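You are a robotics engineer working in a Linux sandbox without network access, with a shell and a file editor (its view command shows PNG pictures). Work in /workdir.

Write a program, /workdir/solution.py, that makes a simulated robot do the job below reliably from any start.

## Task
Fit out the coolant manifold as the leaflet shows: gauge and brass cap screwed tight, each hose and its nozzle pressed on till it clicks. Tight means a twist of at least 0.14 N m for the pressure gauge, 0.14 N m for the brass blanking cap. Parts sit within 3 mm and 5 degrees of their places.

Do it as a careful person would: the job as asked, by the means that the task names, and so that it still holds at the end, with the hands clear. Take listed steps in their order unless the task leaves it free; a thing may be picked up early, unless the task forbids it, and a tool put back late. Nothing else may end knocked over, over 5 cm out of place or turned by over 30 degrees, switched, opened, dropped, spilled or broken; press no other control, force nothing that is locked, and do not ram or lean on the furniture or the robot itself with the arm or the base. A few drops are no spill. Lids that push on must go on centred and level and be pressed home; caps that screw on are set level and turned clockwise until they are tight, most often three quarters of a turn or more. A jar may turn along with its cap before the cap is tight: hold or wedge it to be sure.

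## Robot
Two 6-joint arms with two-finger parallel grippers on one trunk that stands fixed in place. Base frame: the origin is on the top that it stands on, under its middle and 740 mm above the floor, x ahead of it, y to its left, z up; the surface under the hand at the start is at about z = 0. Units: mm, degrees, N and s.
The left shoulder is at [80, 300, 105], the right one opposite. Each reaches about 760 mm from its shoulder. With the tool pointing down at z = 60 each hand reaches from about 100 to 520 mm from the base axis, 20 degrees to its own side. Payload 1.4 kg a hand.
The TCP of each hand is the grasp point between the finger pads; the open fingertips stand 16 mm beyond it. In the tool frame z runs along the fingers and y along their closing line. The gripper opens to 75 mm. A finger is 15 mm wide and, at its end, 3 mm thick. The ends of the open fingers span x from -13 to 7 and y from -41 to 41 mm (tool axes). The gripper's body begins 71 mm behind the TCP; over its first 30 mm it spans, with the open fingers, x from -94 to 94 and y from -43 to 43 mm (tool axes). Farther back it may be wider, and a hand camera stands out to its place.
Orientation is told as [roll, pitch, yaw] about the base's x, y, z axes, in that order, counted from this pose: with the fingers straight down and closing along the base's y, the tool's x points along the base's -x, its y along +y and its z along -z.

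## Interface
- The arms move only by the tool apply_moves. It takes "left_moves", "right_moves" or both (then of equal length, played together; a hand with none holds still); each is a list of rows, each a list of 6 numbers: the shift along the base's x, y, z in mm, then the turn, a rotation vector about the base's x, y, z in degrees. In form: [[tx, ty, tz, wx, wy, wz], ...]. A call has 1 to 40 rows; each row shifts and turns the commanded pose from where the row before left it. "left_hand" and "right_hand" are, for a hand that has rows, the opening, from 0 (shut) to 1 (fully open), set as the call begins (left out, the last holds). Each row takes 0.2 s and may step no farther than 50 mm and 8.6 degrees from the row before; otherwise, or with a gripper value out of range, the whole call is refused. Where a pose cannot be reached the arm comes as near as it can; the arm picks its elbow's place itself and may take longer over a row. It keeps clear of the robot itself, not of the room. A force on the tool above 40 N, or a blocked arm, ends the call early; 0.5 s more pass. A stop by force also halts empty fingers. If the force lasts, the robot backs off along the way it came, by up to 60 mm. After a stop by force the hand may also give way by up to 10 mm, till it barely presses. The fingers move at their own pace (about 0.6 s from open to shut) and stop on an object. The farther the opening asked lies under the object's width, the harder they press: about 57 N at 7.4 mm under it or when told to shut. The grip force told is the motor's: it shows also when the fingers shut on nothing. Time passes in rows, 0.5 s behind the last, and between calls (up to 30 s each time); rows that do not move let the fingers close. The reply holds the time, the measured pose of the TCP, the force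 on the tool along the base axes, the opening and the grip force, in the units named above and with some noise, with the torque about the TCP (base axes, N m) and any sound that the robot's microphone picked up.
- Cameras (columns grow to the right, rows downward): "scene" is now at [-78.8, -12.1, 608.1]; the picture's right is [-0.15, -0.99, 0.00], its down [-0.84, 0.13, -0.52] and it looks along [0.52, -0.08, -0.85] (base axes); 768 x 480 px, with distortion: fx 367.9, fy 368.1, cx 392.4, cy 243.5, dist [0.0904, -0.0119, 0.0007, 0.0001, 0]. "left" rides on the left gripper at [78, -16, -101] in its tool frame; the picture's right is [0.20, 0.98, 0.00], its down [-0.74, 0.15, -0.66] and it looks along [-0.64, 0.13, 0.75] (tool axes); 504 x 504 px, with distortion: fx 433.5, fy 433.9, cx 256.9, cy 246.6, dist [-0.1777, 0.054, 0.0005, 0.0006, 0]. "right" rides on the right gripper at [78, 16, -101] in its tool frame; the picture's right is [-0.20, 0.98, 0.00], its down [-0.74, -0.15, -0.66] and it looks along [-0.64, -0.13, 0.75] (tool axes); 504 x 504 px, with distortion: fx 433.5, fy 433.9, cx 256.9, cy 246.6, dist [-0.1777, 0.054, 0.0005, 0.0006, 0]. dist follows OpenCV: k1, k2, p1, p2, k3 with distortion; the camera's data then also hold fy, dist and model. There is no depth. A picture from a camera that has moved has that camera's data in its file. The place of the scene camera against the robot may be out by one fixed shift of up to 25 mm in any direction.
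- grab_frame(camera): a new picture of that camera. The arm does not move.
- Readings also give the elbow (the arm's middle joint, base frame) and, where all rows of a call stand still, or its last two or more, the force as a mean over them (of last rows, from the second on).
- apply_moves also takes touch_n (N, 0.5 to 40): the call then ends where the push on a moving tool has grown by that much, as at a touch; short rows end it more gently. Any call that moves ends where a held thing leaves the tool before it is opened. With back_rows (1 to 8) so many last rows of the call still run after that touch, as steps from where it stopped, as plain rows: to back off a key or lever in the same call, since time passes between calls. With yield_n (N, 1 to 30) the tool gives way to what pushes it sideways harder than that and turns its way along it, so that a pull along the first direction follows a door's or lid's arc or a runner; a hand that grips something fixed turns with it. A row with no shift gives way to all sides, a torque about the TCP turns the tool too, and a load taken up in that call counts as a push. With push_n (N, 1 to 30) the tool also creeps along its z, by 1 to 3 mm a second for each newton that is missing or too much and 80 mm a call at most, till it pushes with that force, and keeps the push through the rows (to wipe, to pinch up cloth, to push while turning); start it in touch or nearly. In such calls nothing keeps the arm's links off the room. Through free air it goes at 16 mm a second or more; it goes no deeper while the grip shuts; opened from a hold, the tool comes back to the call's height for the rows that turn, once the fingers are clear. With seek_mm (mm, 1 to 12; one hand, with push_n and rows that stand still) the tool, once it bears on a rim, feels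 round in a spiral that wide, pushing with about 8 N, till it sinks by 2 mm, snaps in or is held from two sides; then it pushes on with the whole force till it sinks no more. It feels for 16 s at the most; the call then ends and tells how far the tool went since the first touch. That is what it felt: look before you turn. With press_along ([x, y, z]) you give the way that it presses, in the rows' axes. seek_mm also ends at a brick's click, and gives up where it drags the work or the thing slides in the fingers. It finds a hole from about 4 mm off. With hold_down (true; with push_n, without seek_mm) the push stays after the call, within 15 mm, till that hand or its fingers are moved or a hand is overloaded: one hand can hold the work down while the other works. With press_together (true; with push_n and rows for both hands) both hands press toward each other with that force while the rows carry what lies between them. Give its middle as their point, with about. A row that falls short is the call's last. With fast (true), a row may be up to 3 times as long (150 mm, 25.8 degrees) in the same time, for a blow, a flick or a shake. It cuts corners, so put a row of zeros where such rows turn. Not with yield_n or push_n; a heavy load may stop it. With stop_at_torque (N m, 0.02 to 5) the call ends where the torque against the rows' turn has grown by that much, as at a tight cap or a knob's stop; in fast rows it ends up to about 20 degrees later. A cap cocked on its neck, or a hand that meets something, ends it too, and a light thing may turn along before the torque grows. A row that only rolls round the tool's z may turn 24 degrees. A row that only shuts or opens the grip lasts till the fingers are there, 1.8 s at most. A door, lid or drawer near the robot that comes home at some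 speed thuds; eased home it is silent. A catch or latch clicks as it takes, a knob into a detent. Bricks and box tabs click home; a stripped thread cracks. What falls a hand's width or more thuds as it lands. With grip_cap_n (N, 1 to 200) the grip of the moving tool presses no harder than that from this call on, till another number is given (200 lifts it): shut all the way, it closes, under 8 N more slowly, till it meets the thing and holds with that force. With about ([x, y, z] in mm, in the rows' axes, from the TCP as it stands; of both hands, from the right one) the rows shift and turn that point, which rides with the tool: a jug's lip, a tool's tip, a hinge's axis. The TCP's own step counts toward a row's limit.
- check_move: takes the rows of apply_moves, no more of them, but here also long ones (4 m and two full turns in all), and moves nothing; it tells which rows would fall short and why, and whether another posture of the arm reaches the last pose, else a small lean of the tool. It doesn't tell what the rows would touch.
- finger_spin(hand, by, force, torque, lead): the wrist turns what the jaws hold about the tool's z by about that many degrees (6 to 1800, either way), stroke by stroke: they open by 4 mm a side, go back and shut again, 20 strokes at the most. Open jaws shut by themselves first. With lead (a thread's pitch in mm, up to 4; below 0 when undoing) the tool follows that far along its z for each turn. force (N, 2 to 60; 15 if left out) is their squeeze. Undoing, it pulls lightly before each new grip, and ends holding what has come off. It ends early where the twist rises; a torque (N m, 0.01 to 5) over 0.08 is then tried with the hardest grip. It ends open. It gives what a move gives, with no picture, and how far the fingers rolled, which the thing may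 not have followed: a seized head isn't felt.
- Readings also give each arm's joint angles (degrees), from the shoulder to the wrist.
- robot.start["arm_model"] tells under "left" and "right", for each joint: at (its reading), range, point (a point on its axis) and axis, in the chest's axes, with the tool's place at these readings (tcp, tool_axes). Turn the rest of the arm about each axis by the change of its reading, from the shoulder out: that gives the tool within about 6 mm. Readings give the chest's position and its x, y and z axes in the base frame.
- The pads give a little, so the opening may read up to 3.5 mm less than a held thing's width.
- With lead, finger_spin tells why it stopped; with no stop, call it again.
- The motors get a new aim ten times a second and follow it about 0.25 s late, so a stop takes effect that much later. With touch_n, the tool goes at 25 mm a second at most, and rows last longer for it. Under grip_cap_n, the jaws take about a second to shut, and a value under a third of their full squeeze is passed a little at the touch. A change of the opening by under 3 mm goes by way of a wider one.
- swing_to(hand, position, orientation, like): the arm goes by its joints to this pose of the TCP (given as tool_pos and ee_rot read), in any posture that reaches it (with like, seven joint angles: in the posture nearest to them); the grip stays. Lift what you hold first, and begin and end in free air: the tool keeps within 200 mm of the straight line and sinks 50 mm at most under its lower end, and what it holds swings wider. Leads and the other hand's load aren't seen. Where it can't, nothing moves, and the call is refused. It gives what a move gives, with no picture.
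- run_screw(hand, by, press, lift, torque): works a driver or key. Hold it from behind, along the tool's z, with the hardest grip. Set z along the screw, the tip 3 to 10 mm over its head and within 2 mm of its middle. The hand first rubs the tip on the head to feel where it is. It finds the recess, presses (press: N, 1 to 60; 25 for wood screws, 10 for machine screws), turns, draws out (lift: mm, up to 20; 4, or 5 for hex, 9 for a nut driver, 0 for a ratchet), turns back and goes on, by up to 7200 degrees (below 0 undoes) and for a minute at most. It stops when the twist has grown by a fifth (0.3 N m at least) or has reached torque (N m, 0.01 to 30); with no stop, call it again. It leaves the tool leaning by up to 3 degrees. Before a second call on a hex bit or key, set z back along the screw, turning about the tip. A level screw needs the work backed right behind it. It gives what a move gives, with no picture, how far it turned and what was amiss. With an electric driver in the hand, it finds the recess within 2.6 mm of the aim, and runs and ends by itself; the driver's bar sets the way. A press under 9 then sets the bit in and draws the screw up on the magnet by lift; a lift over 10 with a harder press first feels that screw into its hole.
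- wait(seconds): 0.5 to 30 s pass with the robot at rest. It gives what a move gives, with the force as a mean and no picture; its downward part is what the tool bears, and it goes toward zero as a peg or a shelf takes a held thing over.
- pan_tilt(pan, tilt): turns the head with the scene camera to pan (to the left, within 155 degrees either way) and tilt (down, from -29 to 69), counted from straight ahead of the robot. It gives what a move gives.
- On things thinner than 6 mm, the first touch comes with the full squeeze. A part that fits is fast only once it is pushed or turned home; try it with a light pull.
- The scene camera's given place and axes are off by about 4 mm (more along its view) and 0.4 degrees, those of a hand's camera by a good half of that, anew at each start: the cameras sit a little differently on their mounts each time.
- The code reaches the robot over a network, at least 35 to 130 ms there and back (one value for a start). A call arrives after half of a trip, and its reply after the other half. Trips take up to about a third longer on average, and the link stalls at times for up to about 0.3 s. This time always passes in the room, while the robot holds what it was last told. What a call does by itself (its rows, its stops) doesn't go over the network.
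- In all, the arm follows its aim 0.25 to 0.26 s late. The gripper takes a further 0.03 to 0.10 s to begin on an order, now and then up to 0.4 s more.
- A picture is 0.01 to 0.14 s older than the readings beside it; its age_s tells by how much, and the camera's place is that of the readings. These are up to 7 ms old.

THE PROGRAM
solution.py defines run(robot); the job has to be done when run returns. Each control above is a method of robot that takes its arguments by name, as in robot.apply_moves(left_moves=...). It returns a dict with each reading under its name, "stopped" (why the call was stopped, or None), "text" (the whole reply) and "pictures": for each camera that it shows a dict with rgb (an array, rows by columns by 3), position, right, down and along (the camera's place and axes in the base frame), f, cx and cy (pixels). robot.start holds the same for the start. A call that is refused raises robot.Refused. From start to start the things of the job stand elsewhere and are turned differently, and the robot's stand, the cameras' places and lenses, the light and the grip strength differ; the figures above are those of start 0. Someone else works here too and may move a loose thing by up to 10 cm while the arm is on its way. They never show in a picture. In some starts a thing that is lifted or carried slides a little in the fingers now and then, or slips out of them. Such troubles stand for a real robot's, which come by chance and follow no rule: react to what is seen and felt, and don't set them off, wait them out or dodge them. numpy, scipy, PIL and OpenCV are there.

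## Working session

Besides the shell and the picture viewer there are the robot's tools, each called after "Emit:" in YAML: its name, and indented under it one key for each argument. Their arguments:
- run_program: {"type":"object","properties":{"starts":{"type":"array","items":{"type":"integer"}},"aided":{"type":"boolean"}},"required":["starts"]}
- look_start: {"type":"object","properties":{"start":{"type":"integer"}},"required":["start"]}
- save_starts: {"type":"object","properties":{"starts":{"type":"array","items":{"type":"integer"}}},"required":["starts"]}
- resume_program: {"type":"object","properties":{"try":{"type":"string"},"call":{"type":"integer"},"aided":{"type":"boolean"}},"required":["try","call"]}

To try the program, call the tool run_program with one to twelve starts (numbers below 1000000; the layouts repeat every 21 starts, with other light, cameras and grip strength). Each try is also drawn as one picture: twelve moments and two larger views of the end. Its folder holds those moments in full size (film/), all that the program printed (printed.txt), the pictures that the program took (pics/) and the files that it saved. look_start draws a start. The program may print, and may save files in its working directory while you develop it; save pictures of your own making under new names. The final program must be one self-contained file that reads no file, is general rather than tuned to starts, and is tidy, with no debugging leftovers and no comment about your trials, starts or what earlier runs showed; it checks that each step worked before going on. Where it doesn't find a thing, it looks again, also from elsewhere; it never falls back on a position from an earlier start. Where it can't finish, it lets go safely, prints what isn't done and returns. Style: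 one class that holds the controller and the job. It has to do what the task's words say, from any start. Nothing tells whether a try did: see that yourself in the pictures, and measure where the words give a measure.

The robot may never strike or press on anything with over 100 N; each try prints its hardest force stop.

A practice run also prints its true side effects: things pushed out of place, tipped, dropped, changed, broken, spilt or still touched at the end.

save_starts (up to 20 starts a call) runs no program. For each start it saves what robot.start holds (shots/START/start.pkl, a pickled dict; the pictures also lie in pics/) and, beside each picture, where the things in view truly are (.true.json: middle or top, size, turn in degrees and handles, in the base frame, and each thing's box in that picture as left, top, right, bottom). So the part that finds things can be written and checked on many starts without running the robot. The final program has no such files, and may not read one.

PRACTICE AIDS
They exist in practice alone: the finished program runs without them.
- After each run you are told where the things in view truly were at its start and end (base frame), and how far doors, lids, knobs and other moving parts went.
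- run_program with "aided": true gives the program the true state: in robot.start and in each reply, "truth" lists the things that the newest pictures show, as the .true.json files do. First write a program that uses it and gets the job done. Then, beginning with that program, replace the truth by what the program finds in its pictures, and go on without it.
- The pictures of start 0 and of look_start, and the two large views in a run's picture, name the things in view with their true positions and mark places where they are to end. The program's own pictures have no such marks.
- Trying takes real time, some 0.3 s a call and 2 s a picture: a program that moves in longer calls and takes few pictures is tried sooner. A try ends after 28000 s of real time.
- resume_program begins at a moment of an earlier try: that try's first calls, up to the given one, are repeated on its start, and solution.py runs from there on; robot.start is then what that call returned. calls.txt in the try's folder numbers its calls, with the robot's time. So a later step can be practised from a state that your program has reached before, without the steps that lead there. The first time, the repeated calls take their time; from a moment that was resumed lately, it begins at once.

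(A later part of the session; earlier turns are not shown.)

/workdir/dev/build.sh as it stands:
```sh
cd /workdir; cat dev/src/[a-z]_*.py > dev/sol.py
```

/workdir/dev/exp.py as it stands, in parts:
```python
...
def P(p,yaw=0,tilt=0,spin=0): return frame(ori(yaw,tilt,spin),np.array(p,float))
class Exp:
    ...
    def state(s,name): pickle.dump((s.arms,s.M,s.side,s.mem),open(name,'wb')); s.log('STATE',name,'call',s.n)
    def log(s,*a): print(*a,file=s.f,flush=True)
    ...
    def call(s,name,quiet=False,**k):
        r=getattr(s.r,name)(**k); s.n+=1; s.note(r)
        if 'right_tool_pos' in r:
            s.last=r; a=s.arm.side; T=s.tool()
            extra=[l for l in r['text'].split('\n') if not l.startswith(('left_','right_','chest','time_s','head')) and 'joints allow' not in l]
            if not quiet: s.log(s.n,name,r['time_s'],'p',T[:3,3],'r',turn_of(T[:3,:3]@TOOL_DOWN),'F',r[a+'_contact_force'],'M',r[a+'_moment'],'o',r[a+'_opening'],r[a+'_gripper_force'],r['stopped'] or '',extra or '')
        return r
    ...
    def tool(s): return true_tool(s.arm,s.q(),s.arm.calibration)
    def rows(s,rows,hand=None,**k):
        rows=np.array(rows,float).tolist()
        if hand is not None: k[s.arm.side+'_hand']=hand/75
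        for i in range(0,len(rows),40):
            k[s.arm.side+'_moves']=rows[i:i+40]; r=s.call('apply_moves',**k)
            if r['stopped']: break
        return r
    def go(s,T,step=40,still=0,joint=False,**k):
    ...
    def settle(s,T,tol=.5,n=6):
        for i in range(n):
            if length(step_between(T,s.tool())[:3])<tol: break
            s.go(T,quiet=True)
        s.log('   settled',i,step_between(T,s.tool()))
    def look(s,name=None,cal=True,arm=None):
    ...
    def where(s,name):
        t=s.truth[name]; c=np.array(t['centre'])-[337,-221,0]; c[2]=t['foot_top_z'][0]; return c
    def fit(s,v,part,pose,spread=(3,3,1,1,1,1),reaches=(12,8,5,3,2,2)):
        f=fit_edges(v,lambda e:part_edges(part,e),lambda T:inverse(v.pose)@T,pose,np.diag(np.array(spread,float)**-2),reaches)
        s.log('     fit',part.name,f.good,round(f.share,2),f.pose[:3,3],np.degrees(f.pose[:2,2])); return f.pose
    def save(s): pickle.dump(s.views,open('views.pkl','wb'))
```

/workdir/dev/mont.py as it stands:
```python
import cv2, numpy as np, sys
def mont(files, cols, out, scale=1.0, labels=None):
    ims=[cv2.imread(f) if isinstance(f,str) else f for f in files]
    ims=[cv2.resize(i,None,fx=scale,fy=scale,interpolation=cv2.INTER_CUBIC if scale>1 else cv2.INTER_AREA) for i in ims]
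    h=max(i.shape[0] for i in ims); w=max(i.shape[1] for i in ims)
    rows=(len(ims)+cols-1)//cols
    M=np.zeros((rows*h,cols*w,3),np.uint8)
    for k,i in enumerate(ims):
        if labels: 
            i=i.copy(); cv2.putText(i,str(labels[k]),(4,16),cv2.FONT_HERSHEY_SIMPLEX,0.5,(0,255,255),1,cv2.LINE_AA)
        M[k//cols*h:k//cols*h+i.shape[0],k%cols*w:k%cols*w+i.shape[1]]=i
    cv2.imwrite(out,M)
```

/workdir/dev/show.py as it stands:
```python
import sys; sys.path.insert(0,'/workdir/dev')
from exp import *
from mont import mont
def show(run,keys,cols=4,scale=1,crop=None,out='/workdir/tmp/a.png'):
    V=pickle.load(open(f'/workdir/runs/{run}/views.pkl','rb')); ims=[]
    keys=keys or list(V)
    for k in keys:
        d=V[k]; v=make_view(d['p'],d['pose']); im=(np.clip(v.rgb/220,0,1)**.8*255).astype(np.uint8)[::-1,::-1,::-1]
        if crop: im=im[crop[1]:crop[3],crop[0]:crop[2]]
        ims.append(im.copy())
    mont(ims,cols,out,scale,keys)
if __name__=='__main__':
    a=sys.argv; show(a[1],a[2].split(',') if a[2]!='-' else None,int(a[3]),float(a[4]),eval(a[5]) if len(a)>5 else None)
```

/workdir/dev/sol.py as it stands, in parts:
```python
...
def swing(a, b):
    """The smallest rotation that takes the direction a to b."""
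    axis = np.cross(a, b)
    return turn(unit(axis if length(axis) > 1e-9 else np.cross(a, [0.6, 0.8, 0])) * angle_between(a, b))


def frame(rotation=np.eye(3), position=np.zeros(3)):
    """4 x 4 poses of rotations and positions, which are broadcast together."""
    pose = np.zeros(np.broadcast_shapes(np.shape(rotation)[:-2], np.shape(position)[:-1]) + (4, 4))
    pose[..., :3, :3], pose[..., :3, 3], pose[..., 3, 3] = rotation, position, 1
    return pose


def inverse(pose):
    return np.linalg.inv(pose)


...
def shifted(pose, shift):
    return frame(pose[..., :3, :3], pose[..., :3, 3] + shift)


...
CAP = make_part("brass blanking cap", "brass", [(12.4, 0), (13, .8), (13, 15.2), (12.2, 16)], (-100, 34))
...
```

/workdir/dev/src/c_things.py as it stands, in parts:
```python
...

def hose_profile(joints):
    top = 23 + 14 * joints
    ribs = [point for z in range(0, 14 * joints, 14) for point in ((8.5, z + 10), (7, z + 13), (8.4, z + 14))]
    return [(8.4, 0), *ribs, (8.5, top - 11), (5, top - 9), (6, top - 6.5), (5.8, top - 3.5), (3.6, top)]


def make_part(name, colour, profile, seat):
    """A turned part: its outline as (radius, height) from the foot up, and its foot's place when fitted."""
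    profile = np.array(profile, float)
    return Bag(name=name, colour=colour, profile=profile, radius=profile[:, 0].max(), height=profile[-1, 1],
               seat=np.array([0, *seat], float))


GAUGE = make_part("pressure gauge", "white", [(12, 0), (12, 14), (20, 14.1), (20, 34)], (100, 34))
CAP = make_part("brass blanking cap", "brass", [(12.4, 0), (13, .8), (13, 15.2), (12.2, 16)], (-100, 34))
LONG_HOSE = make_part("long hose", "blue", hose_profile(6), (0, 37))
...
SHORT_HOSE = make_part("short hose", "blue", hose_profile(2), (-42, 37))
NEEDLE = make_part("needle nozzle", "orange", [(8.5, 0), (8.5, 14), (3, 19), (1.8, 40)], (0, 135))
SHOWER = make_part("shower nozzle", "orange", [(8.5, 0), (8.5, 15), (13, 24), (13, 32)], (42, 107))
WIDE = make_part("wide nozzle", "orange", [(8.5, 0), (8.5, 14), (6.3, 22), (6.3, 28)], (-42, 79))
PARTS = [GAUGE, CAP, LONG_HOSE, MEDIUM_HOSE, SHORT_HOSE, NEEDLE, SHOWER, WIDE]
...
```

View /workdir/tmp/a.png

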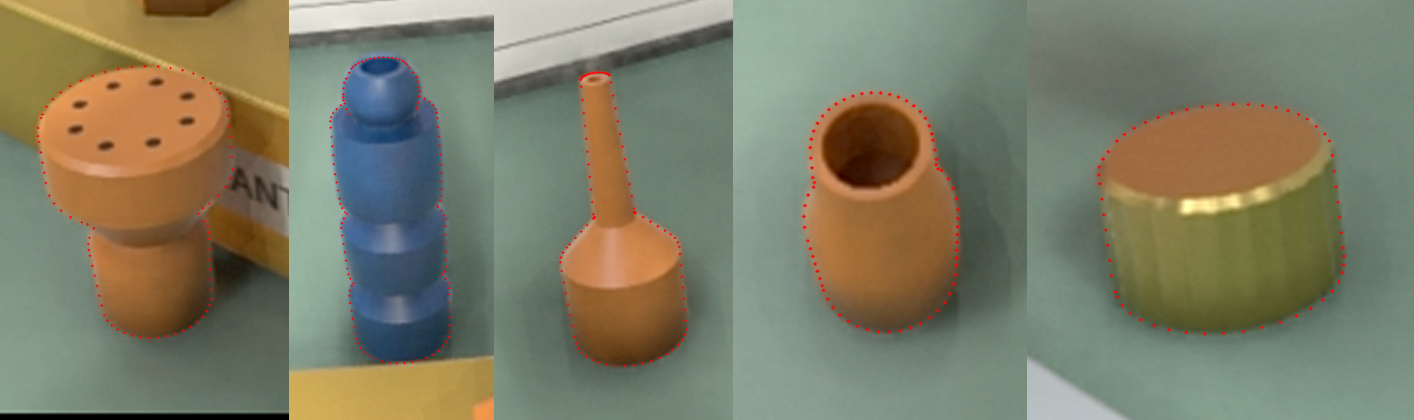

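```bash
cd /workdir; python3 - <<'E'
s=open('dev/src/c_things.py').read()
a=s.index("def hose_profile"); b=s.index("def make_part")
s=s[:a]+'''def hose_profile(joints):
    ribs = [(radius, 14 * i + z) for i in range(joints) for radius, z in ((8.1, 0), (8.45, 8.5), (5, 13.6))]
    head = (8.1, 0), (8.4, 6), (8.1, 14), (4.4, 14.8), (5.5, 16.7), (5.8, 18.6), (5.5, 20.5), (4.3, 22.4)
    return ribs + [(radius, 14 * joints + z) for radius, z in head]


'''+s[b:]
s=s.replace('"brass", [(12.4, 0), (13, .8), (13, 15.2), (12.2, 16)]','"warm", [(13.2, 0), (13.2, 14.8), (12.1, 16)]')
s=s.replace("[(8.5, 0), (8.5, 14), (3, 19), (1.8, 40)]","[(8.1, 0), (8.5, 13), (2.95, 19), (1.95, 40)]")
s=s.replace("[(8.5, 0), (8.5, 15), (13, 24), (13, 32)]","[(8.1, 0), (8.5, 11), (6, 16), (13, 23), (13, 31), (12.3, 32)]")
s=s.replace("[(8.5, 0), (8.5, 14), (6.3, 22), (6.3, 28)]","[(8.1, 0), (8.5, 13), (6.95, 18), (6.4, 28)]")
open('dev/src/c_things.py','w').write(s)
E
sh dev/build.sh
cat > solution.py <<'E'
import sys; sys.path.insert(0,'/workdir/dev')
from exp import *
def run(robot):
    e=Exp(robot,'/workdir/runs/005_start0/s1.pkl')
    e.go(P([-20,0,130],10,15),joint=True,still=3); e.look()
    p=e.where('short coolant hose'); e.log(p)
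    G=P(p+[0,0,30],10,25)
    e.go(shifted(G,[0,0,70]),joint=True,still=3,hand=35); v=e.look('a'); F=e.fit(v,SHORT_HOSE,frame(position=p))
    G=P(F[:3,3]*[1,1,0]+[-2,0,30],10,25)
    e.go(shifted(G,[0,0,30]),still=3); v=e.look('b'); F=e.fit(v,SHORT_HOSE,F)
    e.go(G); e.settle(G); v=e.look('c'); F=e.fit(v,SHORT_HOSE,F)
    e.rows([np.zeros(6)],hand=0); e.rows([np.zeros(6)]*2); v=e.look('d'); F=e.fit(v,SHORT_HOSE,F)
    H=inverse(v.tool)@F
    e.go(shifted(G,[0,0,65]),still=3); v=e.look('e'); F=e.fit(v,SHORT_HOSE,v.tool@H,(2,2,2,3,3,3)); H=inverse(v.tool)@F; e.log(H)
    if e.last['right_opening']<10: e.save(); return
    T=frame(swing(F[:3,2],Z)@F[:3,:3],[0,-42,52])@inverse(H)
    e.go(shifted(T,[0,0,10])); e.go(T);e.settle(T); v=e.look('f'); F=e.fit(v,SHORT_HOSE,v.tool@H)
    e.mem['H']=H; e.mem['T']=T; e.save(); e.state('s2.pkl')
    e.rows([[0,0,-2,0,0,0]]*10,touch_n=4); v=e.look('g'); F=e.fit(v,SHORT_HOSE,v.tool@H)
    e.rows([np.zeros(6)]*10,push_n=10,press_along=[0,0,-1]); v=e.look('h'); F=e.fit(v,SHORT_HOSE,v.tool@H)
    e.rows([np.zeros(6)]*10,push_n=20,press_along=[0,0,-1]); v=e.look('i'); F=e.fit(v,SHORT_HOSE,v.tool@H)
    e.rows([np.zeros(6)]*10,push_n=30,press_along=[0,0,-1]); v=e.look('j'); F=e.fit(v,SHORT_HOSE,v.tool@H)
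    e.save()
    for i in range(8): e.rows([[0,0,4,0,0,0]])
    e.look('k');e.save()
E
```

```text
(no output)
```

Emit:
resume_program:
  try: "005_start0"
  call: 10
  aided: true

```text
start 0: the program ran to its end; ended at 53 s after 40 calls; force stops 0; side effects: hose short is still touched; picture: runs/010_start0/film.png
truly, at the start (base frame, mm): pressure gauge middle [188.0, -225.0, 17.0], turned 12.0 degrees; brass blanking cap middle [420.0, -483.0, 8.0], turned -177.0 degrees; long coolant hose middle [432.0, 16.0, 63.0], turned -67.0 degrees; medium coolant hose middle [383.0, -5.0, 49.0], turned -67.0 degrees; short coolant hose middle [399.0, -161.0, 25.0], turned 22.0 degrees; needle nozzle middle [420.0, -353.0, 20.0], turned 165.0 degrees; shower nozzle middle [306.0, -199.0, 16.0], turned 20.0 degrees; wide nozzle middle [198.0, -289.0, 14.0], turned 86.0 degrees; yellow collet middle [419.0, 182.0, 23.0], turned -90.0 degrees; blue collet middle [363.0, 182.0, 23.0], turned -90.0 degrees; blue collet middle [307.0, 182.0, 23.0], turned -90.0 degrees; knurled collet nut middle [255.0, 289.0, 11.0], turned -90.0 degrees; nozzle peg board middle [340.0, -425.0, 9.0], turned -90.0 degrees; ball stylus middle [419.0, 128.0, 47.0], turned -90.0 degrees; spot drill middle [363.0, 128.0, 43.0], turned -90.0 degrees; collet block middle [335.0, 155.0, 9.0], turned -90.0 degrees
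truly, at the end (base frame, mm): pressure gauge middle [188.0, -225.0, 17.0], turned 12.0 degrees; brass blanking cap middle [420.0, -483.0, 8.0], turned -177.0 degrees; long coolant hose middle [432.0, 16.0, 63.0], turned -67.0 degrees; medium coolant hose middle [383.0, -5.0, 49.0], turned -67.0 degrees; short coolant hose middle [340.0, -262.0, 61.0], turned 23.0 degrees; needle nozzle middle [420.0, -353.0, 20.0], turned 165.0 degrees; shower nozzle middle [306.0, -199.0, 16.0], turned 20.0 degrees; wide nozzle middle [198.0, -289.0, 14.0], turned 86.0 degrees; yellow collet middle [419.0, 182.0, 23.0], turned -90.0 degrees; blue collet middle [363.0, 182.0, 23.0], turned -90.0 degrees; nozzle peg board middle [340.0, -425.0, 9.0], turned -90.0 degrees; blue collet middle [307.0, 182.0, 23.0], turned -90.0 degrees; knurled collet nut middle [255.0, 289.0, 11.0], turned -90.0 degrees; ball stylus middle [419.0, 128.0, 47.0], turned -90.0 degrees; spot drill middle [363.0, 128.0, 43.0], turned -90.0 degrees; knurled collet nut middle [255.0, 363.0, 11.0], turned -90.0 degrees
```

```bash
cd /workdir; cut -c1-260 runs/010_start0/log.txt | grep -v ' look' ; python3 dev/show.py 010_start0 c,d,e,f,g,h,i,j,k 5 1 '(110,100,400,420)'
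```

```text
1 apply_moves 20.2 p [-19.2   0.7 129. ] r [  1.9 -14.6  10. ] F [0.3, 0.3, -0.5] M [0.02, 0.01, 0.01] o 75.0 0.1  
     miss [ 0.8  0.7 -1.   0.5  0.4  0.1]
[62. 60.  0.]
3 apply_moves 22.7 p [58.7 57.4 99.7] r [  2.2 -24.6   9.9] F [-1.1, -0.2, -0.3] M [-0.02, -0.01, 0.01] o 35.1 0.1  
     miss [-3.3 -2.6 -0.3 -0.   0.3  0. ]
     fit short hose 88 0.86 [61.3 60.2 -0.2] [-0.3 -0.3]
5 apply_moves 24.1 p [61.5 62.5 61.4] r [  2.4 -25.6   9.7] F [0.2, 0.5, 0.0] M [0.03, -0.01, -0.02] o 35.1 0.1  
     miss [ 2.2  2.4  1.4  0.3 -0.6 -0.1]
     fit short hose 107 0.92 [61.9 60.7 -0.5] [ 0.  -0.3]
7 apply_moves 25.0 p [58.9 61.1 30.5] r [  2.1 -24.9   9.7] F [0.1, 0.2, 0.4] M [0.0, 0.07, -0.01] o 35.1 0.2  
     miss [-0.4  0.9  0.5 -0.   0.  -0.1]
   settled 1 [ 0.  -0.1 -0.2 -0.1  0.1 -0.3]
     fit short hose 75 0.59 [62.4 59.6  0.2] [-0.1 -0.3]
10 apply_moves 26.9 p [59.2 60.1 29.7] r [  2.  -24.7   9.6] F [1.4, -0.4, -0.7] M [0.01, 0.03, 0.02] o 15.0 57.3  
11 apply_moves 27.8 p [59.1 60.1 29.6] r [  2.  -24.7   9.6] F [0.4, 0.6, 0.8] M [0.01, -0.02, -0.01] o 15.0 57.4  
     fit short hose 54 0.43 [63.2 60.4  0.1] [ 0.  -0.6]
13 apply_moves 29.5 p [58.9 59.8 90.1] r [  1.9 -24.5  10. ] F [-0.6, -0.7, -0.6] M [0.0, 0.0, -0.01] o 15.0 56.6  
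     miss [-0.3 -0.3 -4.9 -0.3  0.4  0.1]
     fit short hose 82 0.65 [61.7 60.1 60.6] [ 1.1 -0. ]
[[-0.9 -0.2 -0.4  9.4]
 [-0.2  1.  -0.  -0.1]
 [ 0.4  0.1 -0.9 27.8]
 [ 0.   0.   0.   1. ]]
15 apply_moves 30.8 p [ -0.  -43.2  92.6] r [  1.8 -26.1  10. ] F [0.3, 0.2, 0.2] M [-0.06, 0.0, -0.03] o 15.0 56.7  
     miss [ 3.5 -0.9  1.5  0.  -0.5 -0. ]
16 apply_moves 31.5 p [ -6.  -44.2  82.1] r [  1.7 -25.4  10. ] F [1.3, -0.3, 0.4] M [-0.02, 0.04, -0.01] o 15.0 57.1  
     miss [-2.5 -1.9  1.  -0.2  0.1 -0.1]
   settled 5 [-0.1  0.  -0.1  0.1  0.1 -0.2]
     fit short hose 86 0.68 [ -1.5 -41.   51.2] [ 0.5 -0.2]
STATE s2.pkl call 23
24 apply_moves 38.7 p [ -2.2 -42.7  65.2] r [  1.9 -26.3   9.7] F [-0.7, -0.5, 1.8] M [0.01, 0.0, 0.02] o 15.0 57.1  
     fit short hose 69 0.54 [  1.4 -41.8  36.9] [-0.8 -0.1]
26 apply_moves 41.4 p [ -2.5 -43.2  63.4] r [  1.9 -26.3   9.9] F [-2.0, -0.7, 11.5] M [-0.02, 0.16, 0.11] o 15.0 57.2  ['heard: snap']
     fit short hose 75 0.59 [  1.2 -41.9  35.8] [-0.8  0. ]
28 apply_moves 44.1 p [ -2.6 -43.   63.2] r [  2.  -27.4  10. ] F [-5.0, -1.8, 18.6] M [0.02, 0.41, -0.04] o 15.0 57.2  
     fit short hose 71 0.56 [  1.1 -42.   36. ] [-1.4  0.1]
30 apply_moves 46.8 p [ -2.9 -42.8  60.4] r [  2.  -27.4   9.8] F [-10.2, -3.3, 31.0] M [0.03, 0.26, -0.04] o 15.0 57.5  
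     fit short hose 77 0.6 [  1.4 -41.9  35.9] [-1.8  0. ]
32 apply_moves 47.6 p [ -3.1 -42.7  60.6] r [  2.1 -27.7   9.8] F [-8.1, -0.4, 24.2] M [0.0, 0.34, 0.02] o 15.0 57.1  
33 apply_moves 48.4 p [ -3.1 -42.8  60.7] r [  2.1 -27.7   9.8] F [-8.8, -1.8, 22.3] M [0.04, 0.22, 0.1] o 15.0 56.7  
34 apply_moves 49.1 p [ -3.  -42.8  60.8] r [  2.1 -27.5   9.8] F [-8.0, -1.6, 19.0] M [0.12, 0.24, 0.1] o 15.0 57.0  
35 apply_moves 49.9 p [ -2.4 -42.8  63. ] r [  2.1 -27.5   9.9] F [-6.6, -1.6, 17.3] M [0.13, 0.12, 0.08] o 15.0 57.5  
36 apply_moves 50.7 p [ -2.5 -42.5  63.3] r [  2.1 -27.5   9.9] F [-5.5, -0.4, 13.9] M [0.11, 0.08, -0.03] o 15.0 57.1  
37 apply_moves 51.4 p [ -2.3 -42.6  63.4] r [  2.1 -27.2   9.9] F [-6.7, -1.1, 10.4] M [0.11, -0.22, 0.08] o 15.0 57.3  
38 apply_moves 52.2 p [ -2.5 -42.4  63.4] r [  2.1 -27.2  10. ] F [-5.3, -1.1, 8.5] M [0.01, -0.13, 0.02] o 15.0 57.3  
39 apply_moves 52.9 p [ -2.1 -42.5  63.9] r [  2.  -26.9   9.8] F [-4.2, -0.3, 2.6] M [0.0, -0.3, -0.13] o 15.0 57.0  
```

View /workdir/tmp/a.png

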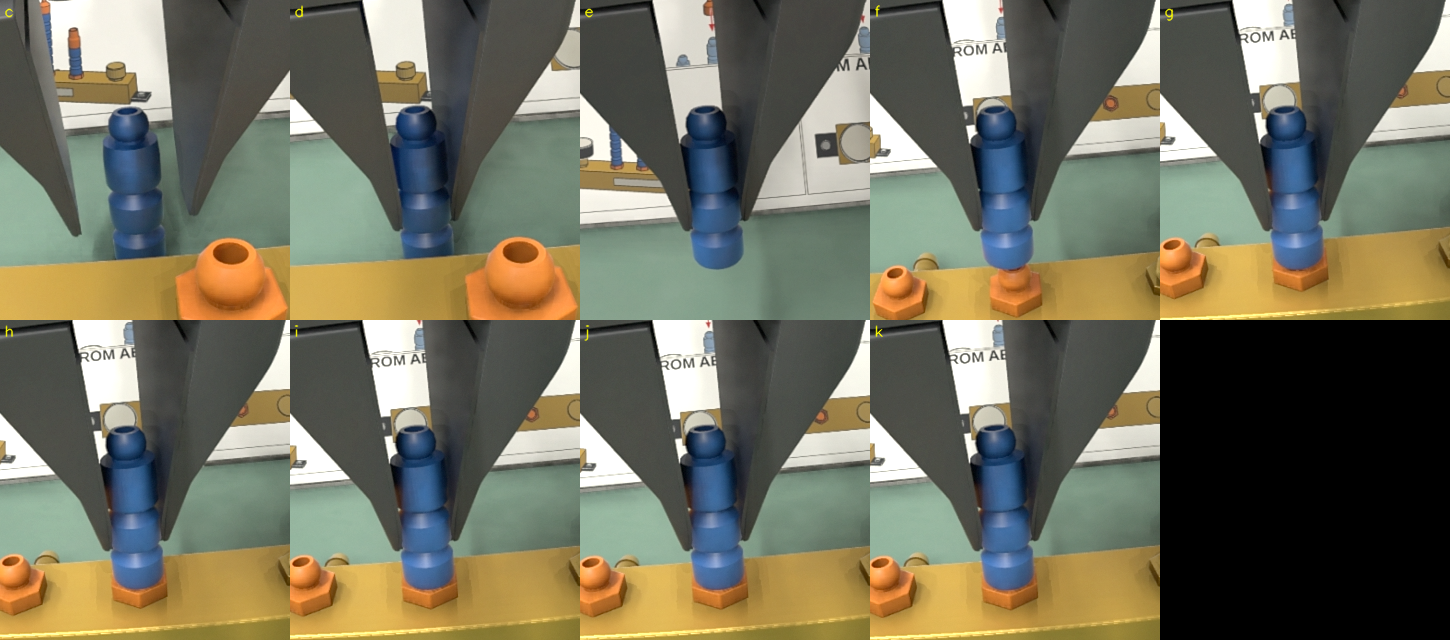

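```bash
cd /workdir; cat > solution.py <<'E'
import sys; sys.path.insert(0,'/workdir/dev')
from exp import *
def run(robot):
    e=Exp(robot,'/workdir/runs/010_start0/s2.pkl'); H=e.mem['H']; T=e.mem['T']; O=np.zeros(6)
    def see(k):
        nonlocal H
        v=e.look(k); F=e.fit(v,SHORT_HOSE,v.tool@H,(2,2,2,3,3,3)); H=inverse(v.tool)@F; t=e.truth['short coolant hose']; e.log('       ',k,t['centre'],t['tilt'],'H',H[:3,3],np.degrees(np.arctan2(H[0,2],-H[2,2])).round(1)); e.save(); return F
    for i,d in enumerate(([0,0,0],[3,0,0],[-3,0,0],[0,3,0],[0,-4.5,0])):
        e.log('=====',d)
        F=see(f'{i}a'); T=frame(swing(F[:3,2],Z)@F[:3,:3],np.array([0,-42,50])+d)@inverse(H)
        e.go(T,quiet=True); e.settle(T); see(f'{i}b')
        e.rows([O]*15,push_n=12,press_along=[0,0,-1]); see(f'{i}c')
        e.rows([O]*8,yield_n=1); see(f'{i}d')
        z=e.tool()[2,3]
        for j in range(12):
            e.rows([[0,0,4,0,0,0]])
            if e.tool()[2,3]>z+8: break
        else: break
        if e.last['right_opening']<10: break
    see('end')
E
```

```text
(no output)
```

Emit:
resume_program:
  try: "010_start0"
  call: 33
  aided: true

```text
start 0: the program ran to its end; ended at 119 s after 99 calls; force stops 0; side effects: hose short is still touched; picture: runs/011_start0/film.png
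truly, at the start (base frame, mm): pressure gauge middle [188.0, -225.0, 17.0], turned 12.0 degrees; brass blanking cap middle [420.0, -483.0, 8.0], turned -177.0 degrees; long coolant hose middle [432.0, 16.0, 63.0], turned -67.0 degrees; medium coolant hose middle [383.0, -5.0, 49.0], turned -67.0 degrees; short coolant hose middle [399.0, -161.0, 25.0], turned 22.0 degrees; needle nozzle middle [420.0, -353.0, 20.0], turned 165.0 degrees; shower nozzle middle [306.0, -199.0, 16.0], turned 20.0 degrees; wide nozzle middle [198.0, -289.0, 14.0], turned 86.0 degrees; yellow collet middle [419.0, 182.0, 23.0], turned -90.0 degrees; blue collet middle [363.0, 182.0, 23.0], turned -90.0 degrees; blue collet middle [307.0, 182.0, 23.0], turned -90.0 degrees; knurled collet nut middle [255.0, 289.0, 11.0], turned -90.0 degrees; nozzle peg board middle [340.0, -425.0, 9.0], turned -90.0 degrees; ball stylus middle [419.0, 128.0, 47.0], turned -90.0 degrees; spot drill middle [363.0, 128.0, 43.0], turned -90.0 degrees; collet block middle [335.0, 155.0, 9.0], turned -90.0 degrees
truly, at the end (base frame, mm): pressure gauge middle [188.0, -225.0, 17.0], turned 12.0 degrees; brass blanking cap middle [420.0, -483.0, 8.0], turned -177.0 degrees; long coolant hose middle [432.0, 16.0, 63.0], turned -67.0 degrees; medium coolant hose middle [383.0, -5.0, 49.0], turned -67.0 degrees; short coolant hose middle [338.0, -266.0, 81.0], turned 22.0 degrees; needle nozzle middle [420.0, -353.0, 20.0], turned 165.0 degrees; shower nozzle middle [306.0, -199.0, 16.0], turned 20.0 degrees; wide nozzle middle [198.0, -289.0, 14.0], turned 86.0 degrees; yellow collet middle [419.0, 182.0, 23.0], turned -90.0 degrees; blue collet middle [363.0, 182.0, 23.0], turned -90.0 degrees; blue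 collet middle [307.0, 182.0, 23.0], turned -90.0 degrees; nozzle peg board middle [340.0, -425.0, 9.0], turned -90.0 degrees; knurled collet nut middle [255.0, 289.0, 11.0], turned -90.0 degrees; ball stylus middle [419.0, 128.0, 47.0], turned -90.0 degrees; spot drill middle [363.0, 128.0, 43.0], turned -90.0 degrees; knurled collet nut middle [255.0, 363.0, 11.0], turned -90.0 degrees
```

```bash
cd /workdir; cut -c1-220 runs/011_start0/log.txt | grep -v ' look' | sed 's/apply_moves//; s/ r \[[^]]*\]//' | head -120
```

```text
===== [0, 0, 0]
     fit short hose 87 0.69 [ -3.7 -41.5  51. ] [ 0. -0.]
        0a [335.0, -261.0, 76.0] 1 H [10.1  0.3 26. ] -25.4
   settled 5 [ 0.6  0.1  0.3 -0.1 -0.2 -0.1]
     fit short hose 86 0.68 [  0.4 -42.6  50.2] [-0.6  0.1]
        0b [339.0, -263.0, 76.0] 1 H [10.2  0.2 25.7] -25.0
10  45.4 p [ -0.9 -42.   64.1] F [-1.7, -0.6, 12.6] M [0.06, 0.31, -0.08] o 15.0 57.0  ['heard: snap']
     fit short hose 80 0.63 [  1.  -42.   36.1] [-1.1  0.1]
        0c [339.0, -262.0, 61.0] 1 H [10.1  0.2 25.7] -25.3
12  47.6 p [ -0.8 -41.9  64. ] F [-2.1, -0.4, 10.5] M [0.09, 0.3, -0.11] o 15.0 56.1  
     fit short hose 80 0.63 [  1.1 -42.   36. ] [-0.9  0.2]
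        0d [340.0, -262.0, 61.0] 1 H [10.1  0.  25.7] -25.6
14  48.5 p [ -0.9 -41.8  64. ] F [-2.3, -1.0, 6.9] M [0.12, 0.21, -0.14] o 15.0 57.3  
15  49.3 p [ -0.8 -41.9  64.2] F [-1.0, 0.1, 4.2] M [0.12, 0.31, -0.14] o 15.0 57.0  
16  50.0 p [ -0.9 -42.2  64.3] F [0.9, -1.0, 0.4] M [0.15, 0.15, -0.16] o 15.0 56.6  
17  50.8 p [ -0.6 -41.9  64.3] F [-0.3, -0.6, -2.5] M [0.16, -0.01, -0.09] o 15.0 57.0  
18  51.6 p [ -0.9 -41.8  64.1] F [2.0, -1.2, -6.6] M [0.12, 0.05, -0.1] o 15.0 57.3  
19  52.3 p [ -1.  -42.1  64.2] F [1.5, 0.1, -8.3] M [0.1, -0.03, -0.12] o 15.0 56.3  
20  53.1 p [ -0.6 -42.   77.2] F [-0.4, 0.5, 0.3] M [0.01, -0.01, -0.03] o 15.0 57.5  ['heard: pop']
===== [3, 0, 0]
     fit short hose 83 0.65 [  1.  -42.   49.2] [0.5 0.1]
        1a [340.0, -262.0, 75.0] 0 H [10.7  0.1 25.5] -26.4
   settled 5 [-1.  -0.7 -0.7  0.1  0.2  0. ]
     fit short hose 86 0.67 [  1.8 -41.9  48.8] [ 0.7 -0.2]
        1b [341.0, -262.0, 74.0] 1 H [10.6  0.1 25.6] -26.9
30  62.3 p [ -0.5 -42.8  63.7] F [-2.1, 1.1, 11.6] M [-0.18, 0.32, -0.1] o 15.0 57.2  ['heard: snap']
     fit short hose 80 0.62 [  0.9 -42.1  35.9] [ 0.5 -0.2]
        1c [340.0, -262.0, 61.0] 1 H [10.6  0.1 25.4] -27.1
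32  64.6 p [ -0.4 -42.7  63.5] F [-1.6, 0.4, 11.2] M [-0.17, 0.17, 0.07] o 15.0 57.0  
     fit short hose 82 0.64 [  0.9 -42.1  36. ] [ 0.5 -0.2]
        1d [340.0, -262.0, 61.0] 0 H [10.7  0.2 25.2] -27.2
34  65.4 p [ -0.5 -42.6  63.5] F [-2.3, 1.1, 7.6] M [-0.22, 0.08, 0.01] o 15.0 57.1  
35  66.2 p [ -0.5 -42.9  63.6] F [-1.7, 0.5, 3.4] M [-0.21, 0.08, -0.02] o 15.0 56.7  
36  67.0 p [ -0.5 -43.   63.7] F [-4.8, 0.5, 1.5] M [-0.13, -0.09, -0.1] o 15.0 57.0  
37  67.7 p [ -0.4 -43.1  63.8] F [-1.5, 0.6, -2.4] M [-0.14, -0.35, -0.08] o 15.0 57.5  
38  68.5 p [ -0.6 -43.   63.9] F [0.0, 1.5, -5.0] M [-0.16, -0.29, -0.11] o 15.0 56.9  
39  69.2 p [ -0.9 -42.9  64. ] F [-0.3, 1.7, -6.9] M [-0.13, -0.24, -0.09] o 15.0 57.2  
40  70.0 p [  2.8 -42.7  76.2] F [0.5, 0.1, -0.9] M [0.08, -0.02, -0.02] o 15.0 57.0  ['heard: pop']
===== [-3, 0, 0]
     fit short hose 87 0.67 [  4.6 -41.6  48.2] [ 0.6 -0.4]
        2a [344.0, -262.0, 74.0] 1 H [10.6  0.2 25.3] -27.3
   settled 5 [-0.2 -1.2 -0.5 -0.2  0.1 -0.3]
     fit short hose 84 0.65 [ -3.3 -43.1  48.9] [0.3 0.3]
        2b [335.0, -263.0, 75.0] 1 H [10.5  0.2 25.5] -27.5
50  79.1 p [ -1.8 -42.1  63.3] F [-2.0, -0.5, 12.4] M [0.0, 0.45, -0.1] o 15.0 57.4  ['heard: snap']
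     fit short hose 75 0.58 [  0.9 -42.   35.9] [-0.9  0.2]
        2c [339.0, -262.0, 61.0] 2 H [10.6  0.2 25.3] -27.8
52  81.4 p [ -1.6 -42.   63.3] F [-2.9, -0.8, 10.8] M [0.17, 0.18, -0.16] o 15.0 57.1  
     fit short hose 74 0.57 [  0.9 -42.   36. ] [-0.6  0.4]
        2d [339.0, -262.0, 61.0] 2 H [10.7  0.1 25.1] -28.2
54  82.3 p [ -1.7 -41.9  63.4] F [-1.8, 0.0, 8.0] M [0.11, 0.26, -0.15] o 15.0 56.9  
55  83.0 p [ -1.7 -42.   63.5] F [-1.2, 0.1, 2.5] M [0.13, 0.13, -0.1] o 15.0 57.3  
56  83.8 p [ -1.7 -42.4  63.6] F [-0.2, 0.2, -0.7] M [0.14, 0.19, -0.09] o 15.0 57.1  
57  84.5 p [ -1.6 -42.3  63.6] F [1.4, 0.8, -2.6] M [0.24, 0.17, -0.03] o 15.0 57.0  
58  85.3 p [ -1.8 -42.   63.6] F [2.4, -0.1, -6.8] M [0.2, 0.07, -0.03] o 15.0 56.9  
59  86.1 p [ -1.8 -41.8  63.7] F [2.0, 0.1, -8.5] M [0.18, 0.0, -0.06] o 15.0 57.0  
60  86.8 p [ -2.  -42.   75.2] F [0.4, -0.5, -0.4] M [0.02, -0.01, -0.05] o 15.0 57.2  ['heard: pop']
===== [0, 3, 0]
     fit short hose 88 0.68 [  0.3 -42.5  47.6] [0.9 0.3]
        3a [339.0, -262.0, 73.0] 0 H [10.8  0.1 25.3] -28.8
   settled 2 [ 0.   0.3 -0.1 -0.1  0.  -0. ]
     fit short hose 88 0.68 [ -0.6 -39.3  49.7] [0.2 0.3]
        3b [338.0, -259.0, 75.0] 1 H [11.2  0.2 24.7] -29.0
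66  92.9 p [ -1.8 -41.2  63.4] F [-2.7, -1.1, 12.2] M [0.08, 0.32, -0.12] o 15.0 56.3  ['heard: snap']
     fit short hose 73 0.55 [  0.9 -42.   36. ] [-0.4  0.8]
        3c [339.0, -262.0, 61.0] 2 H [11.1  0.2 25.1] -29.2
68  95.2 p [ -1.7 -41.2  63.3] F [-3.1, -1.9, 12.0] M [0.11, 0.21, -0.14] o 15.0 56.6  
     fit short hose 70 0.53 [  0.9 -42.   36. ] [-0.3  0.9]
        3d [339.0, -262.0, 61.0] 1 H [11.2  0.1 24.9] -29.3
70  96.1 p [ -1.8 -41.1  63.5] F [-1.9, -2.2, 7.8] M [0.19, 0.3, -0.03] o 15.0 57.0  
71  96.8 p [ -1.8 -41.1  63.6] F [-3.0, -2.0, 5.2] M [0.23, 0.18, -0.04] o 15.0 57.1  
72  97.6 p [ -1.9 -41.3  63.6] F [0.2, -0.1, 0.9] M [0.14, 0.02, -0.08] o 15.0 57.1  
73  98.3 p [ -1.7 -41.7  63.7] F [1.2, -1.3, -2.5] M [0.16, 0.08, -0.03] o 15.0 56.8  
74  99.1 p [ -1.9 -41.3  63.8] F [-0.1, -1.4, -4.4] M [0.18, 0.03, -0.01] o 15.0 57.1  
75  99.8 p [ -1.8 -41.5  63.9] F [2.3, -0.1, -7.6] M [0.21, 0.11, -0.06] o 15.0 56.9  
76  100.6 p [ -1.6 -41.4  64.2] F [2.1, -2.4, -12.0] M [0.36, -0.36, -0.01] o 15.0 56.7  
77  101.4 p [  1.7 -41.   78.3] F [-0.3, 0.3, -0.4] M [-0.02, -0.01, -0.03] o 15.0 56.6  ['heard: pop']
===== [0, -4.5, 0]
     fit short hose 90 0.68 [  3.8 -41.6  50.8] [0.1 0.3]
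        4a [343.0, -261.0, 76.0] 1 H [11.4  0.3 24.8] -29.4
   settled 5 [ 0.4  0.3  0.8 -0.1 -0.1  0.1]
     fit short hose 93 0.7 [  0.3 -46.9  50.4] [0.3 0.1]
        4b [339.0, -267.0, 76.0] 1 H [11.5  0.3 24.8] -29.8
87  110.8 p [  2.  -46.2  71.9] F [-3.5, -0.5, 10.7] M [0.01, 0.08, 0.04] o 15.0 56.9  
     fit short hose 83 0.63 [  5.2 -46.   44.6] [-1.8 -0.1]
        4c [343.0, -266.0, 70.0] 3 H [11.4  0.2 24.9] -29.4
89  113.0 p [  3.4 -46.   71.9] F [-3.8, -1.1, 10.3] M [0.0, 0.13, 0.0] o 15.0 57.6  
     fit short hose 80 0.61 [  6.5 -45.9  44.8] [-1.9 -0.1]
        4d [344.0, -266.0, 70.0] 3 H [11.5  0.2 24.7] -29.7
91  113.9 p [  3.7 -45.6  72.1] F [-2.9, 0.0, 6.7] M [0.01, 0.16, -0.02] o 15.0 56.5  
92  114.7 p [  3.8 -46.1  72.1] F [-2.2, -0.2, 6.0] M [-0.01, 0.09, -0.01] o 15.0 56.5  
93  115.5 p [  3.7 -45.6  72.3] F [-1.1, -0.2, 2.5] M [0.03, 0.05, 0.03] o 15.0 56.9  
94  116.2 p [  0.5 -46.3  72.4] F [-0.9, -0.1, -0.1] M [0.03, -0.02, 0.01] o 15.0 56.7  
95  117.0 p [ -1.9 -46.   74.1] F [-0.2, -0.4, -0.7] M [0.03, 0.02, 0.01] o 15.0 56.7  
96  117.7 p [ -2.4 -45.8  77.2] F [-0.2, 0.3, -0.4] M [0.03, -0.03, -0.01] o 15.0 56.7  
97  118.5 p [ -3.  -45.8  79.4] F [0.4, -0.1, -0.8] M [0.0, -0.04, 0.02] o 15.0 56.9  
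98  119.2 p [ -2.4 -45.9  82.9] F [0.2, 0.3, -0.4] M [0.0, -0.01, 0.01] o 15.0 57.5  
     fit short hose 96 0.73 [ -0.3 -46.1  55.4] [0.1 0.2]
        end [339.0, -266.0, 81.0] 1 H [11.5  0.2 24.8] -29.6
```

```bash
cd /workdir; sed -i 's/-\[337,-221,0\]/-[338,-220,0]/' dev/exp.py; cat > solution.py <<'E'
import sys; sys.path.insert(0,'/workdir/dev')
from exp import *
def run(robot):
    e=Exp(robot,'/workdir/runs/005_start0/s1.pkl'); O=np.zeros(6)
    e.go(P([-20,-50,130],0,15),joint=True,still=3); e.look()
    p=e.where('brass blanking cap')+[0,-4,0]; e.log(p)
    e.go(P(p+[-10,5,70],-20,8),joint=True,still=3,hand=45); v=e.look('a'); F=e.fit(v,CAP,frame(position=p),(8,8,.3,.1,.1,1),(24,16,8,5,3,2))
    G=P(F[:3,3]*[1,1,0]+[0,0,19],-20,0)
    e.go(shifted(G,[0,0,20]),still=3); v=e.look('b'); F=e.fit(v,CAP,F,(8,8,2,.1,.1,1),(24,16,8,5,3,2))
    G=P(F[:3,3]+[0,0,19],-20,0)
    e.go(G); e.settle(G); v=e.look('c'); F=e.fit(v,CAP,F,(3,3,2,.1,.1,1))
    e.rows([O],hand=0); e.rows([O]*2); v=e.look('d'); F=e.fit(v,CAP,F)
    H=inverse(v.tool)@F
    e.go(shifted(G,[-10,5,45]),still=3); v=e.look('e'); F=e.fit(v,CAP,v.tool@H,(2,2,2,2,2,2)); H=inverse(v.tool)@F; e.log(H)
    if e.last['right_opening']<10: e.save(); return
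    T=shifted(P([0,-100,47],0,0)@frame(position=-H[:3,3]),0)
    e.go(shifted(T,[0,0,10])); e.go(T);e.settle(T); v=e.look('f'); F=e.fit(v,CAP,v.tool@H)
    e.mem['H']=H; e.mem['T']=T; e.save(); e.state('s2.pkl')
    def see(k): v=e.look(k); t=e.truth['brass blanking cap']; e.log('     ',k,t['centre'],t['tilt'],t['yaw'],t['foot_top_z']); e.save()
    e.rows([O]*12,push_n=5); see('g')
    for i in range(5):
        r=e.call('finger_spin',hand='right',by=180,force=15,torque=.2,lead=1.5); see(f'h{i}')
    e.log(r['text'],list(r))
E
```

```text
(no output)
```

Emit:
resume_program:
  try: "005_start0"
  call: 10
  aided: true

```text
start 0: the program ran to its end; ended at 183 s after 39 calls; force stops 0; side effects: coolant blank is still touched; picture: runs/012_start0/film.png
truly, at the start (base frame, mm): pressure gauge middle [188.0, -225.0, 17.0], turned 12.0 degrees; brass blanking cap middle [420.0, -483.0, 8.0], turned -177.0 degrees; long coolant hose middle [432.0, 16.0, 63.0], turned -67.0 degrees; medium coolant hose middle [383.0, -5.0, 49.0], turned -67.0 degrees; short coolant hose middle [399.0, -161.0, 25.0], turned 22.0 degrees; needle nozzle middle [420.0, -353.0, 20.0], turned 165.0 degrees; shower nozzle middle [306.0, -199.0, 16.0], turned 20.0 degrees; wide nozzle middle [198.0, -289.0, 14.0], turned 86.0 degrees; yellow collet middle [419.0, 182.0, 23.0], turned -90.0 degrees; blue collet middle [363.0, 182.0, 23.0], turned -90.0 degrees; blue collet middle [307.0, 182.0, 23.0], turned -90.0 degrees; knurled collet nut middle [255.0, 289.0, 11.0], turned -90.0 degrees; nozzle peg board middle [340.0, -425.0, 9.0], turned -90.0 degrees; ball stylus middle [419.0, 128.0, 47.0], turned -90.0 degrees; spot drill middle [363.0, 128.0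, 43.0], turned -90.0 degrees; collet block middle [335.0, 155.0, 9.0], turned -90.0 degrees
truly, at the end (base frame, mm): pressure gauge middle [188.0, -225.0, 17.0], turned 12.0 degrees; brass blanking cap middle [340.0, -320.0, 44.0], turned 19.0 degrees; long coolant hose middle [432.0, 16.0, 63.0], turned -67.0 degrees; medium coolant hose middle [383.0, -5.0, 49.0], turned -67.0 degrees; short coolant hose middle [399.0, -161.0, 25.0], turned 22.0 degrees; needle nozzle middle [420.0, -353.0, 20.0], turned 165.0 degrees; shower nozzle middle [306.0, -199.0, 16.0], turned 20.0 degrees; wide nozzle middle [198.0, -289.0, 14.0], turned 86.0 degrees; nozzle peg board middle [340.0, -425.0, 9.0], turned -90.0 degrees; yellow collet middle [419.0, 182.0, 23.0], turned -90.0 degrees; blue collet middle [363.0, 182.0, 23.0], turned -90.0 degrees; blue collet middle [307.0, 182.0, 23.0], turned -90.0 degrees; knurled collet nut middle [255.0, 289.0, 11.0], turned -90.0 degrees; ball stylus middle [419.0, 128.0, 47.0], turned -90.0 degrees; spot drill middle [363.0, 128.0, 43.0], turned -90.0 degrees; knurled collet nut middle [255.0, 363.0, 11.0], turned -90.0 degrees
```

```bash
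cd /workdir; cut -c1-500 runs/012_start0/log.txt | grep -v ' look'| sed 's/apply_moves//' ; python3 dev/show.py 012_start0 c,d,e,f,g,h0,h1,h2,h3,h4 5 1 '(110,140,400,420)'
```

```text
1  20.2 p [-18.4 -48.3 129.8] r [  0.7 -14.8   0.1] F [0.5, 0.5, -0.3] M [0.02, 0.01, 0.01] o 75.0 0.1  
     miss [ 1.6  1.7 -0.2  0.7  0.2  0.2]
[  82. -267.    0.]
3  23.7 p [  69.1 -265.2   71.7] r [ -1.9  -7.8 -20.2] F [-1.4, 0.8, -0.2] M [-0.04, -0.01, -0.01] o 45.1 0.1  
     miss [-2.9 -3.2  1.7 -0.5  0.2 -0.2]
     fit brass blanking cap 46 0.82 [  81.8 -267.4   -0.2] [0. 0.]
5  25.3 p [  81.8 -268.6   38.4] r [  0.3  -0.3 -20. ] F [-0.4, 0.4, -0.2] M [0.03, -0.02, -0.02] o 45.1 0.1  
     miss [ 0.  -1.1 -0.6  0.2 -0.3 -0. ]
     fit brass blanking cap 47 0.84 [  82.8 -265.9   -1.4] [0. 0.]
7  26.2 p [  85.1 -263.7   18.6] r [ -0.1  -0.2 -19.9] F [-0.5, 0.3, 0.1] M [0.03, 0.04, 0.0] o 45.1 0.2  
     miss [ 2.3  2.1  1.  -0.1 -0.2  0.1]
   settled 5 [-0.2 -0.3  0.2  0.3  0.1  0.3]
     fit brass blanking cap 51 0.91 [  82.  -268.1   -1.1] [0. 0.]
14  31.6 p [  81.8 -268.1   17.3] r [ -0.5   0.3 -19.6] F [0.1, 0.9, 1.2] M [-0.03, 0.0, -0.01] o 24.7 57.3  
15  32.7 p [  81.8 -268.1   17.3] r [ -0.5   0.3 -19.6] F [0.4, 0.0, 0.5] M [-0.02, 0.02, 0.04] o 24.7 57.0  
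     fit brass blanking cap 40 0.71 [  82.1 -268.6   -1.2] [0.2 0.2]
17  34.3 p [  72.8 -260.5   55.2] r [  0.3   0.5 -19.7] F [3.5, -1.7, -0.9] M [0.02, -0.05, -0.03] o 24.7 56.9  
     miss [-0.   0.4 -7.3  0.4  0.4  0.3]
     fit brass blanking cap 45 0.8 [  72.4 -261.4   36.6] [ 0.8 -0.3]
[[-0.9  0.3 -0.  -0.6]
 [ 0.3  0.9  0.  -0.5]
 [ 0.   0.  -1.  18.7]
 [ 0.   0.   0.   1. ]]
19  36.0 p [ -2.1 -99.9  77. ] r [ 0.4 -0.5 -0.2] F [3.7, -1.0, 0.6] M [0.03, 0.03, 0.04] o 24.7 56.9  
     miss [-1.5 -0.4  1.3  0.4 -0.5 -0.2]
20  36.8 p [ -1.6 -99.8  68.8] r [ 0.1  0.1 -0.2] F [-1.4, 0.3, -0.9] M [0.0, 0.02, -0.04] o 24.7 57.3  
     miss [-1.  -0.3  3.1  0.1  0.1 -0.2]
   settled 5 [ 0.6 -0.1  0.1  0.  -0.1 -0. ]
     fit brass blanking cap 37 0.66 [  0.3 -99.2  46.6] [0.4 0.5]
STATE s2.pkl call 27
28  44.6 p [ -1.6 -99.4  56.6] r [ 0.1 -0.4 -0. ] F [2.3, -0.3, 5.9] M [-0.04, -0.07, -0.01] o 24.7 56.8  
      g [336.0, -318.0, 49.0] 1 -158.0 [41.0, 57.0]
30 finger_spin 80.7 p [  -1.  -102.8   49. ] r [ 0.  -0.7  1.9] F [-0.3, -0.4, 0.5] M [-0.02, 0.01, -0.01] o 75.0 0.1  ['fingers rolled: 180.0', 'strokes: 3']
      h0 [340.0, -320.0, 46.0] 0 17.0 [38.0, 54.0]
32 finger_spin 125.5 p [  -5.1 -103.6   45.3] r [0.4 0.  3.2] F [0.2, 0.4, -0.5] M [0.01, -0.02, 0.01] o 75.3 0.0  ['fingers rolled: 180.0', 'strokes: 3']
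      h1 [340.0, -320.0, 45.0] 0 -162.0 [37.0, 53.0]
34 finger_spin 171.6 p [  -2.6 -101.9   44.7] r [ 0.4 -0.5  5.5] F [0.9, 0.0, 0.7] M [0.07, 0.01, 0.0] o 74.8 0.3  ['fingers rolled: 180.0', 'strokes: 3']
      h2 [340.0, -320.0, 44.0] 0 20.0 [36.0, 52.0]
36 finger_spin 181.0 p [  -3.2 -105.6   45.3] r [ 0.4 -0.1  5.1] F [-1.5, -0.8, 0.5] M [-0.03, -0.02, -0.02] o 34.9 15.7 the jaws are shut, and hold nothing ['fingers rolled: 0.0', 'strokes: 0', 'stopped: the jaws are shut, and hold nothing']
      h3 [340.0, -320.0, 44.0] 0 19.0 [36.0, 52.0]
38 finger_spin 183.1 p [  -3.1 -105.5   45.3] r [ 0.4 -0.1  5. ] F [-0.8, 0.1, -0.1] M [-0.07, -0.02, -0.07] o 35.0 17.1 the jaws are shut, and hold nothing ['fingers rolled: 0.0', 'strokes: 0', 'stopped: the jaws are shut, and hold nothing']
      h4 [340.0, -320.0, 44.0] 0 19.0 [36.0, 52.0]
time_s: 183.1
left_tool_pos: [397.2, 296.2, 121.0]
left_ee_rot: [-0.4, 1.5, 0.0]
left_contact_force: [0.0, 0.6, -0.1]
left_mean force: [0.09, 0.13, -0.04]
left_moment: [-0.01, -0.03, -0.02]
left_opening: 75.2
left_gripper_force: 0.2
left_joint angles: [0.4, 26.0, 0.0, 73.8, 81.7, 89.6, 0.4]
left_elbow: [197.2, 298.7, 341.5]
right_tool_pos: [337.2, -323.4, 47.9]
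right_ee_rot: [2.1, 4.5, 4.0]
right_contact_force: [-0.8, 0.1, -0.1]
right_mean force: [-0.76, 0.6, 0.33]
right_moment: [-0.07, -0.02, -0.07]
right_opening: 35.0
right_gripper_force: 17.1
right_joint angles: [-4.4, 17.7, 0.0, 102.9, 64.2, 88.6, -8.3]
right_elbow: [159.4, -309.1, 356.5]
chest position: [0.1, -0.1, 105.1]
chest axes: [[1.0, 0.0, 0.0], [0.0, 1.0, 0.0], [0.0, 0.0, 1.0]]
head pan, tilt: [-8.5, 58.4]
fingers rolled: 0.0
strokes: 0
stopped: the jaws are shut, and hold nothing ['stopped', 'text', 'time_s', 'left_tool_pos', 'left_ee_rot', 'left_contact_force', 'left_mean force', 'left_moment', 'left_opening', 'left_gripper_force', 'left_joint angles', 'left_elbow', 'right_tool_pos', 'right_ee_rot', 'right_contact_force', 'right_mean force', 'right_moment', 'right_opening', 'right_gripper_force', 'right_joint angles', 'right_elbow', 'chest position', 'chest axes', 'head pan, tilt', 'fingers rolled', 'strokes', 'truth', 'pictu
```

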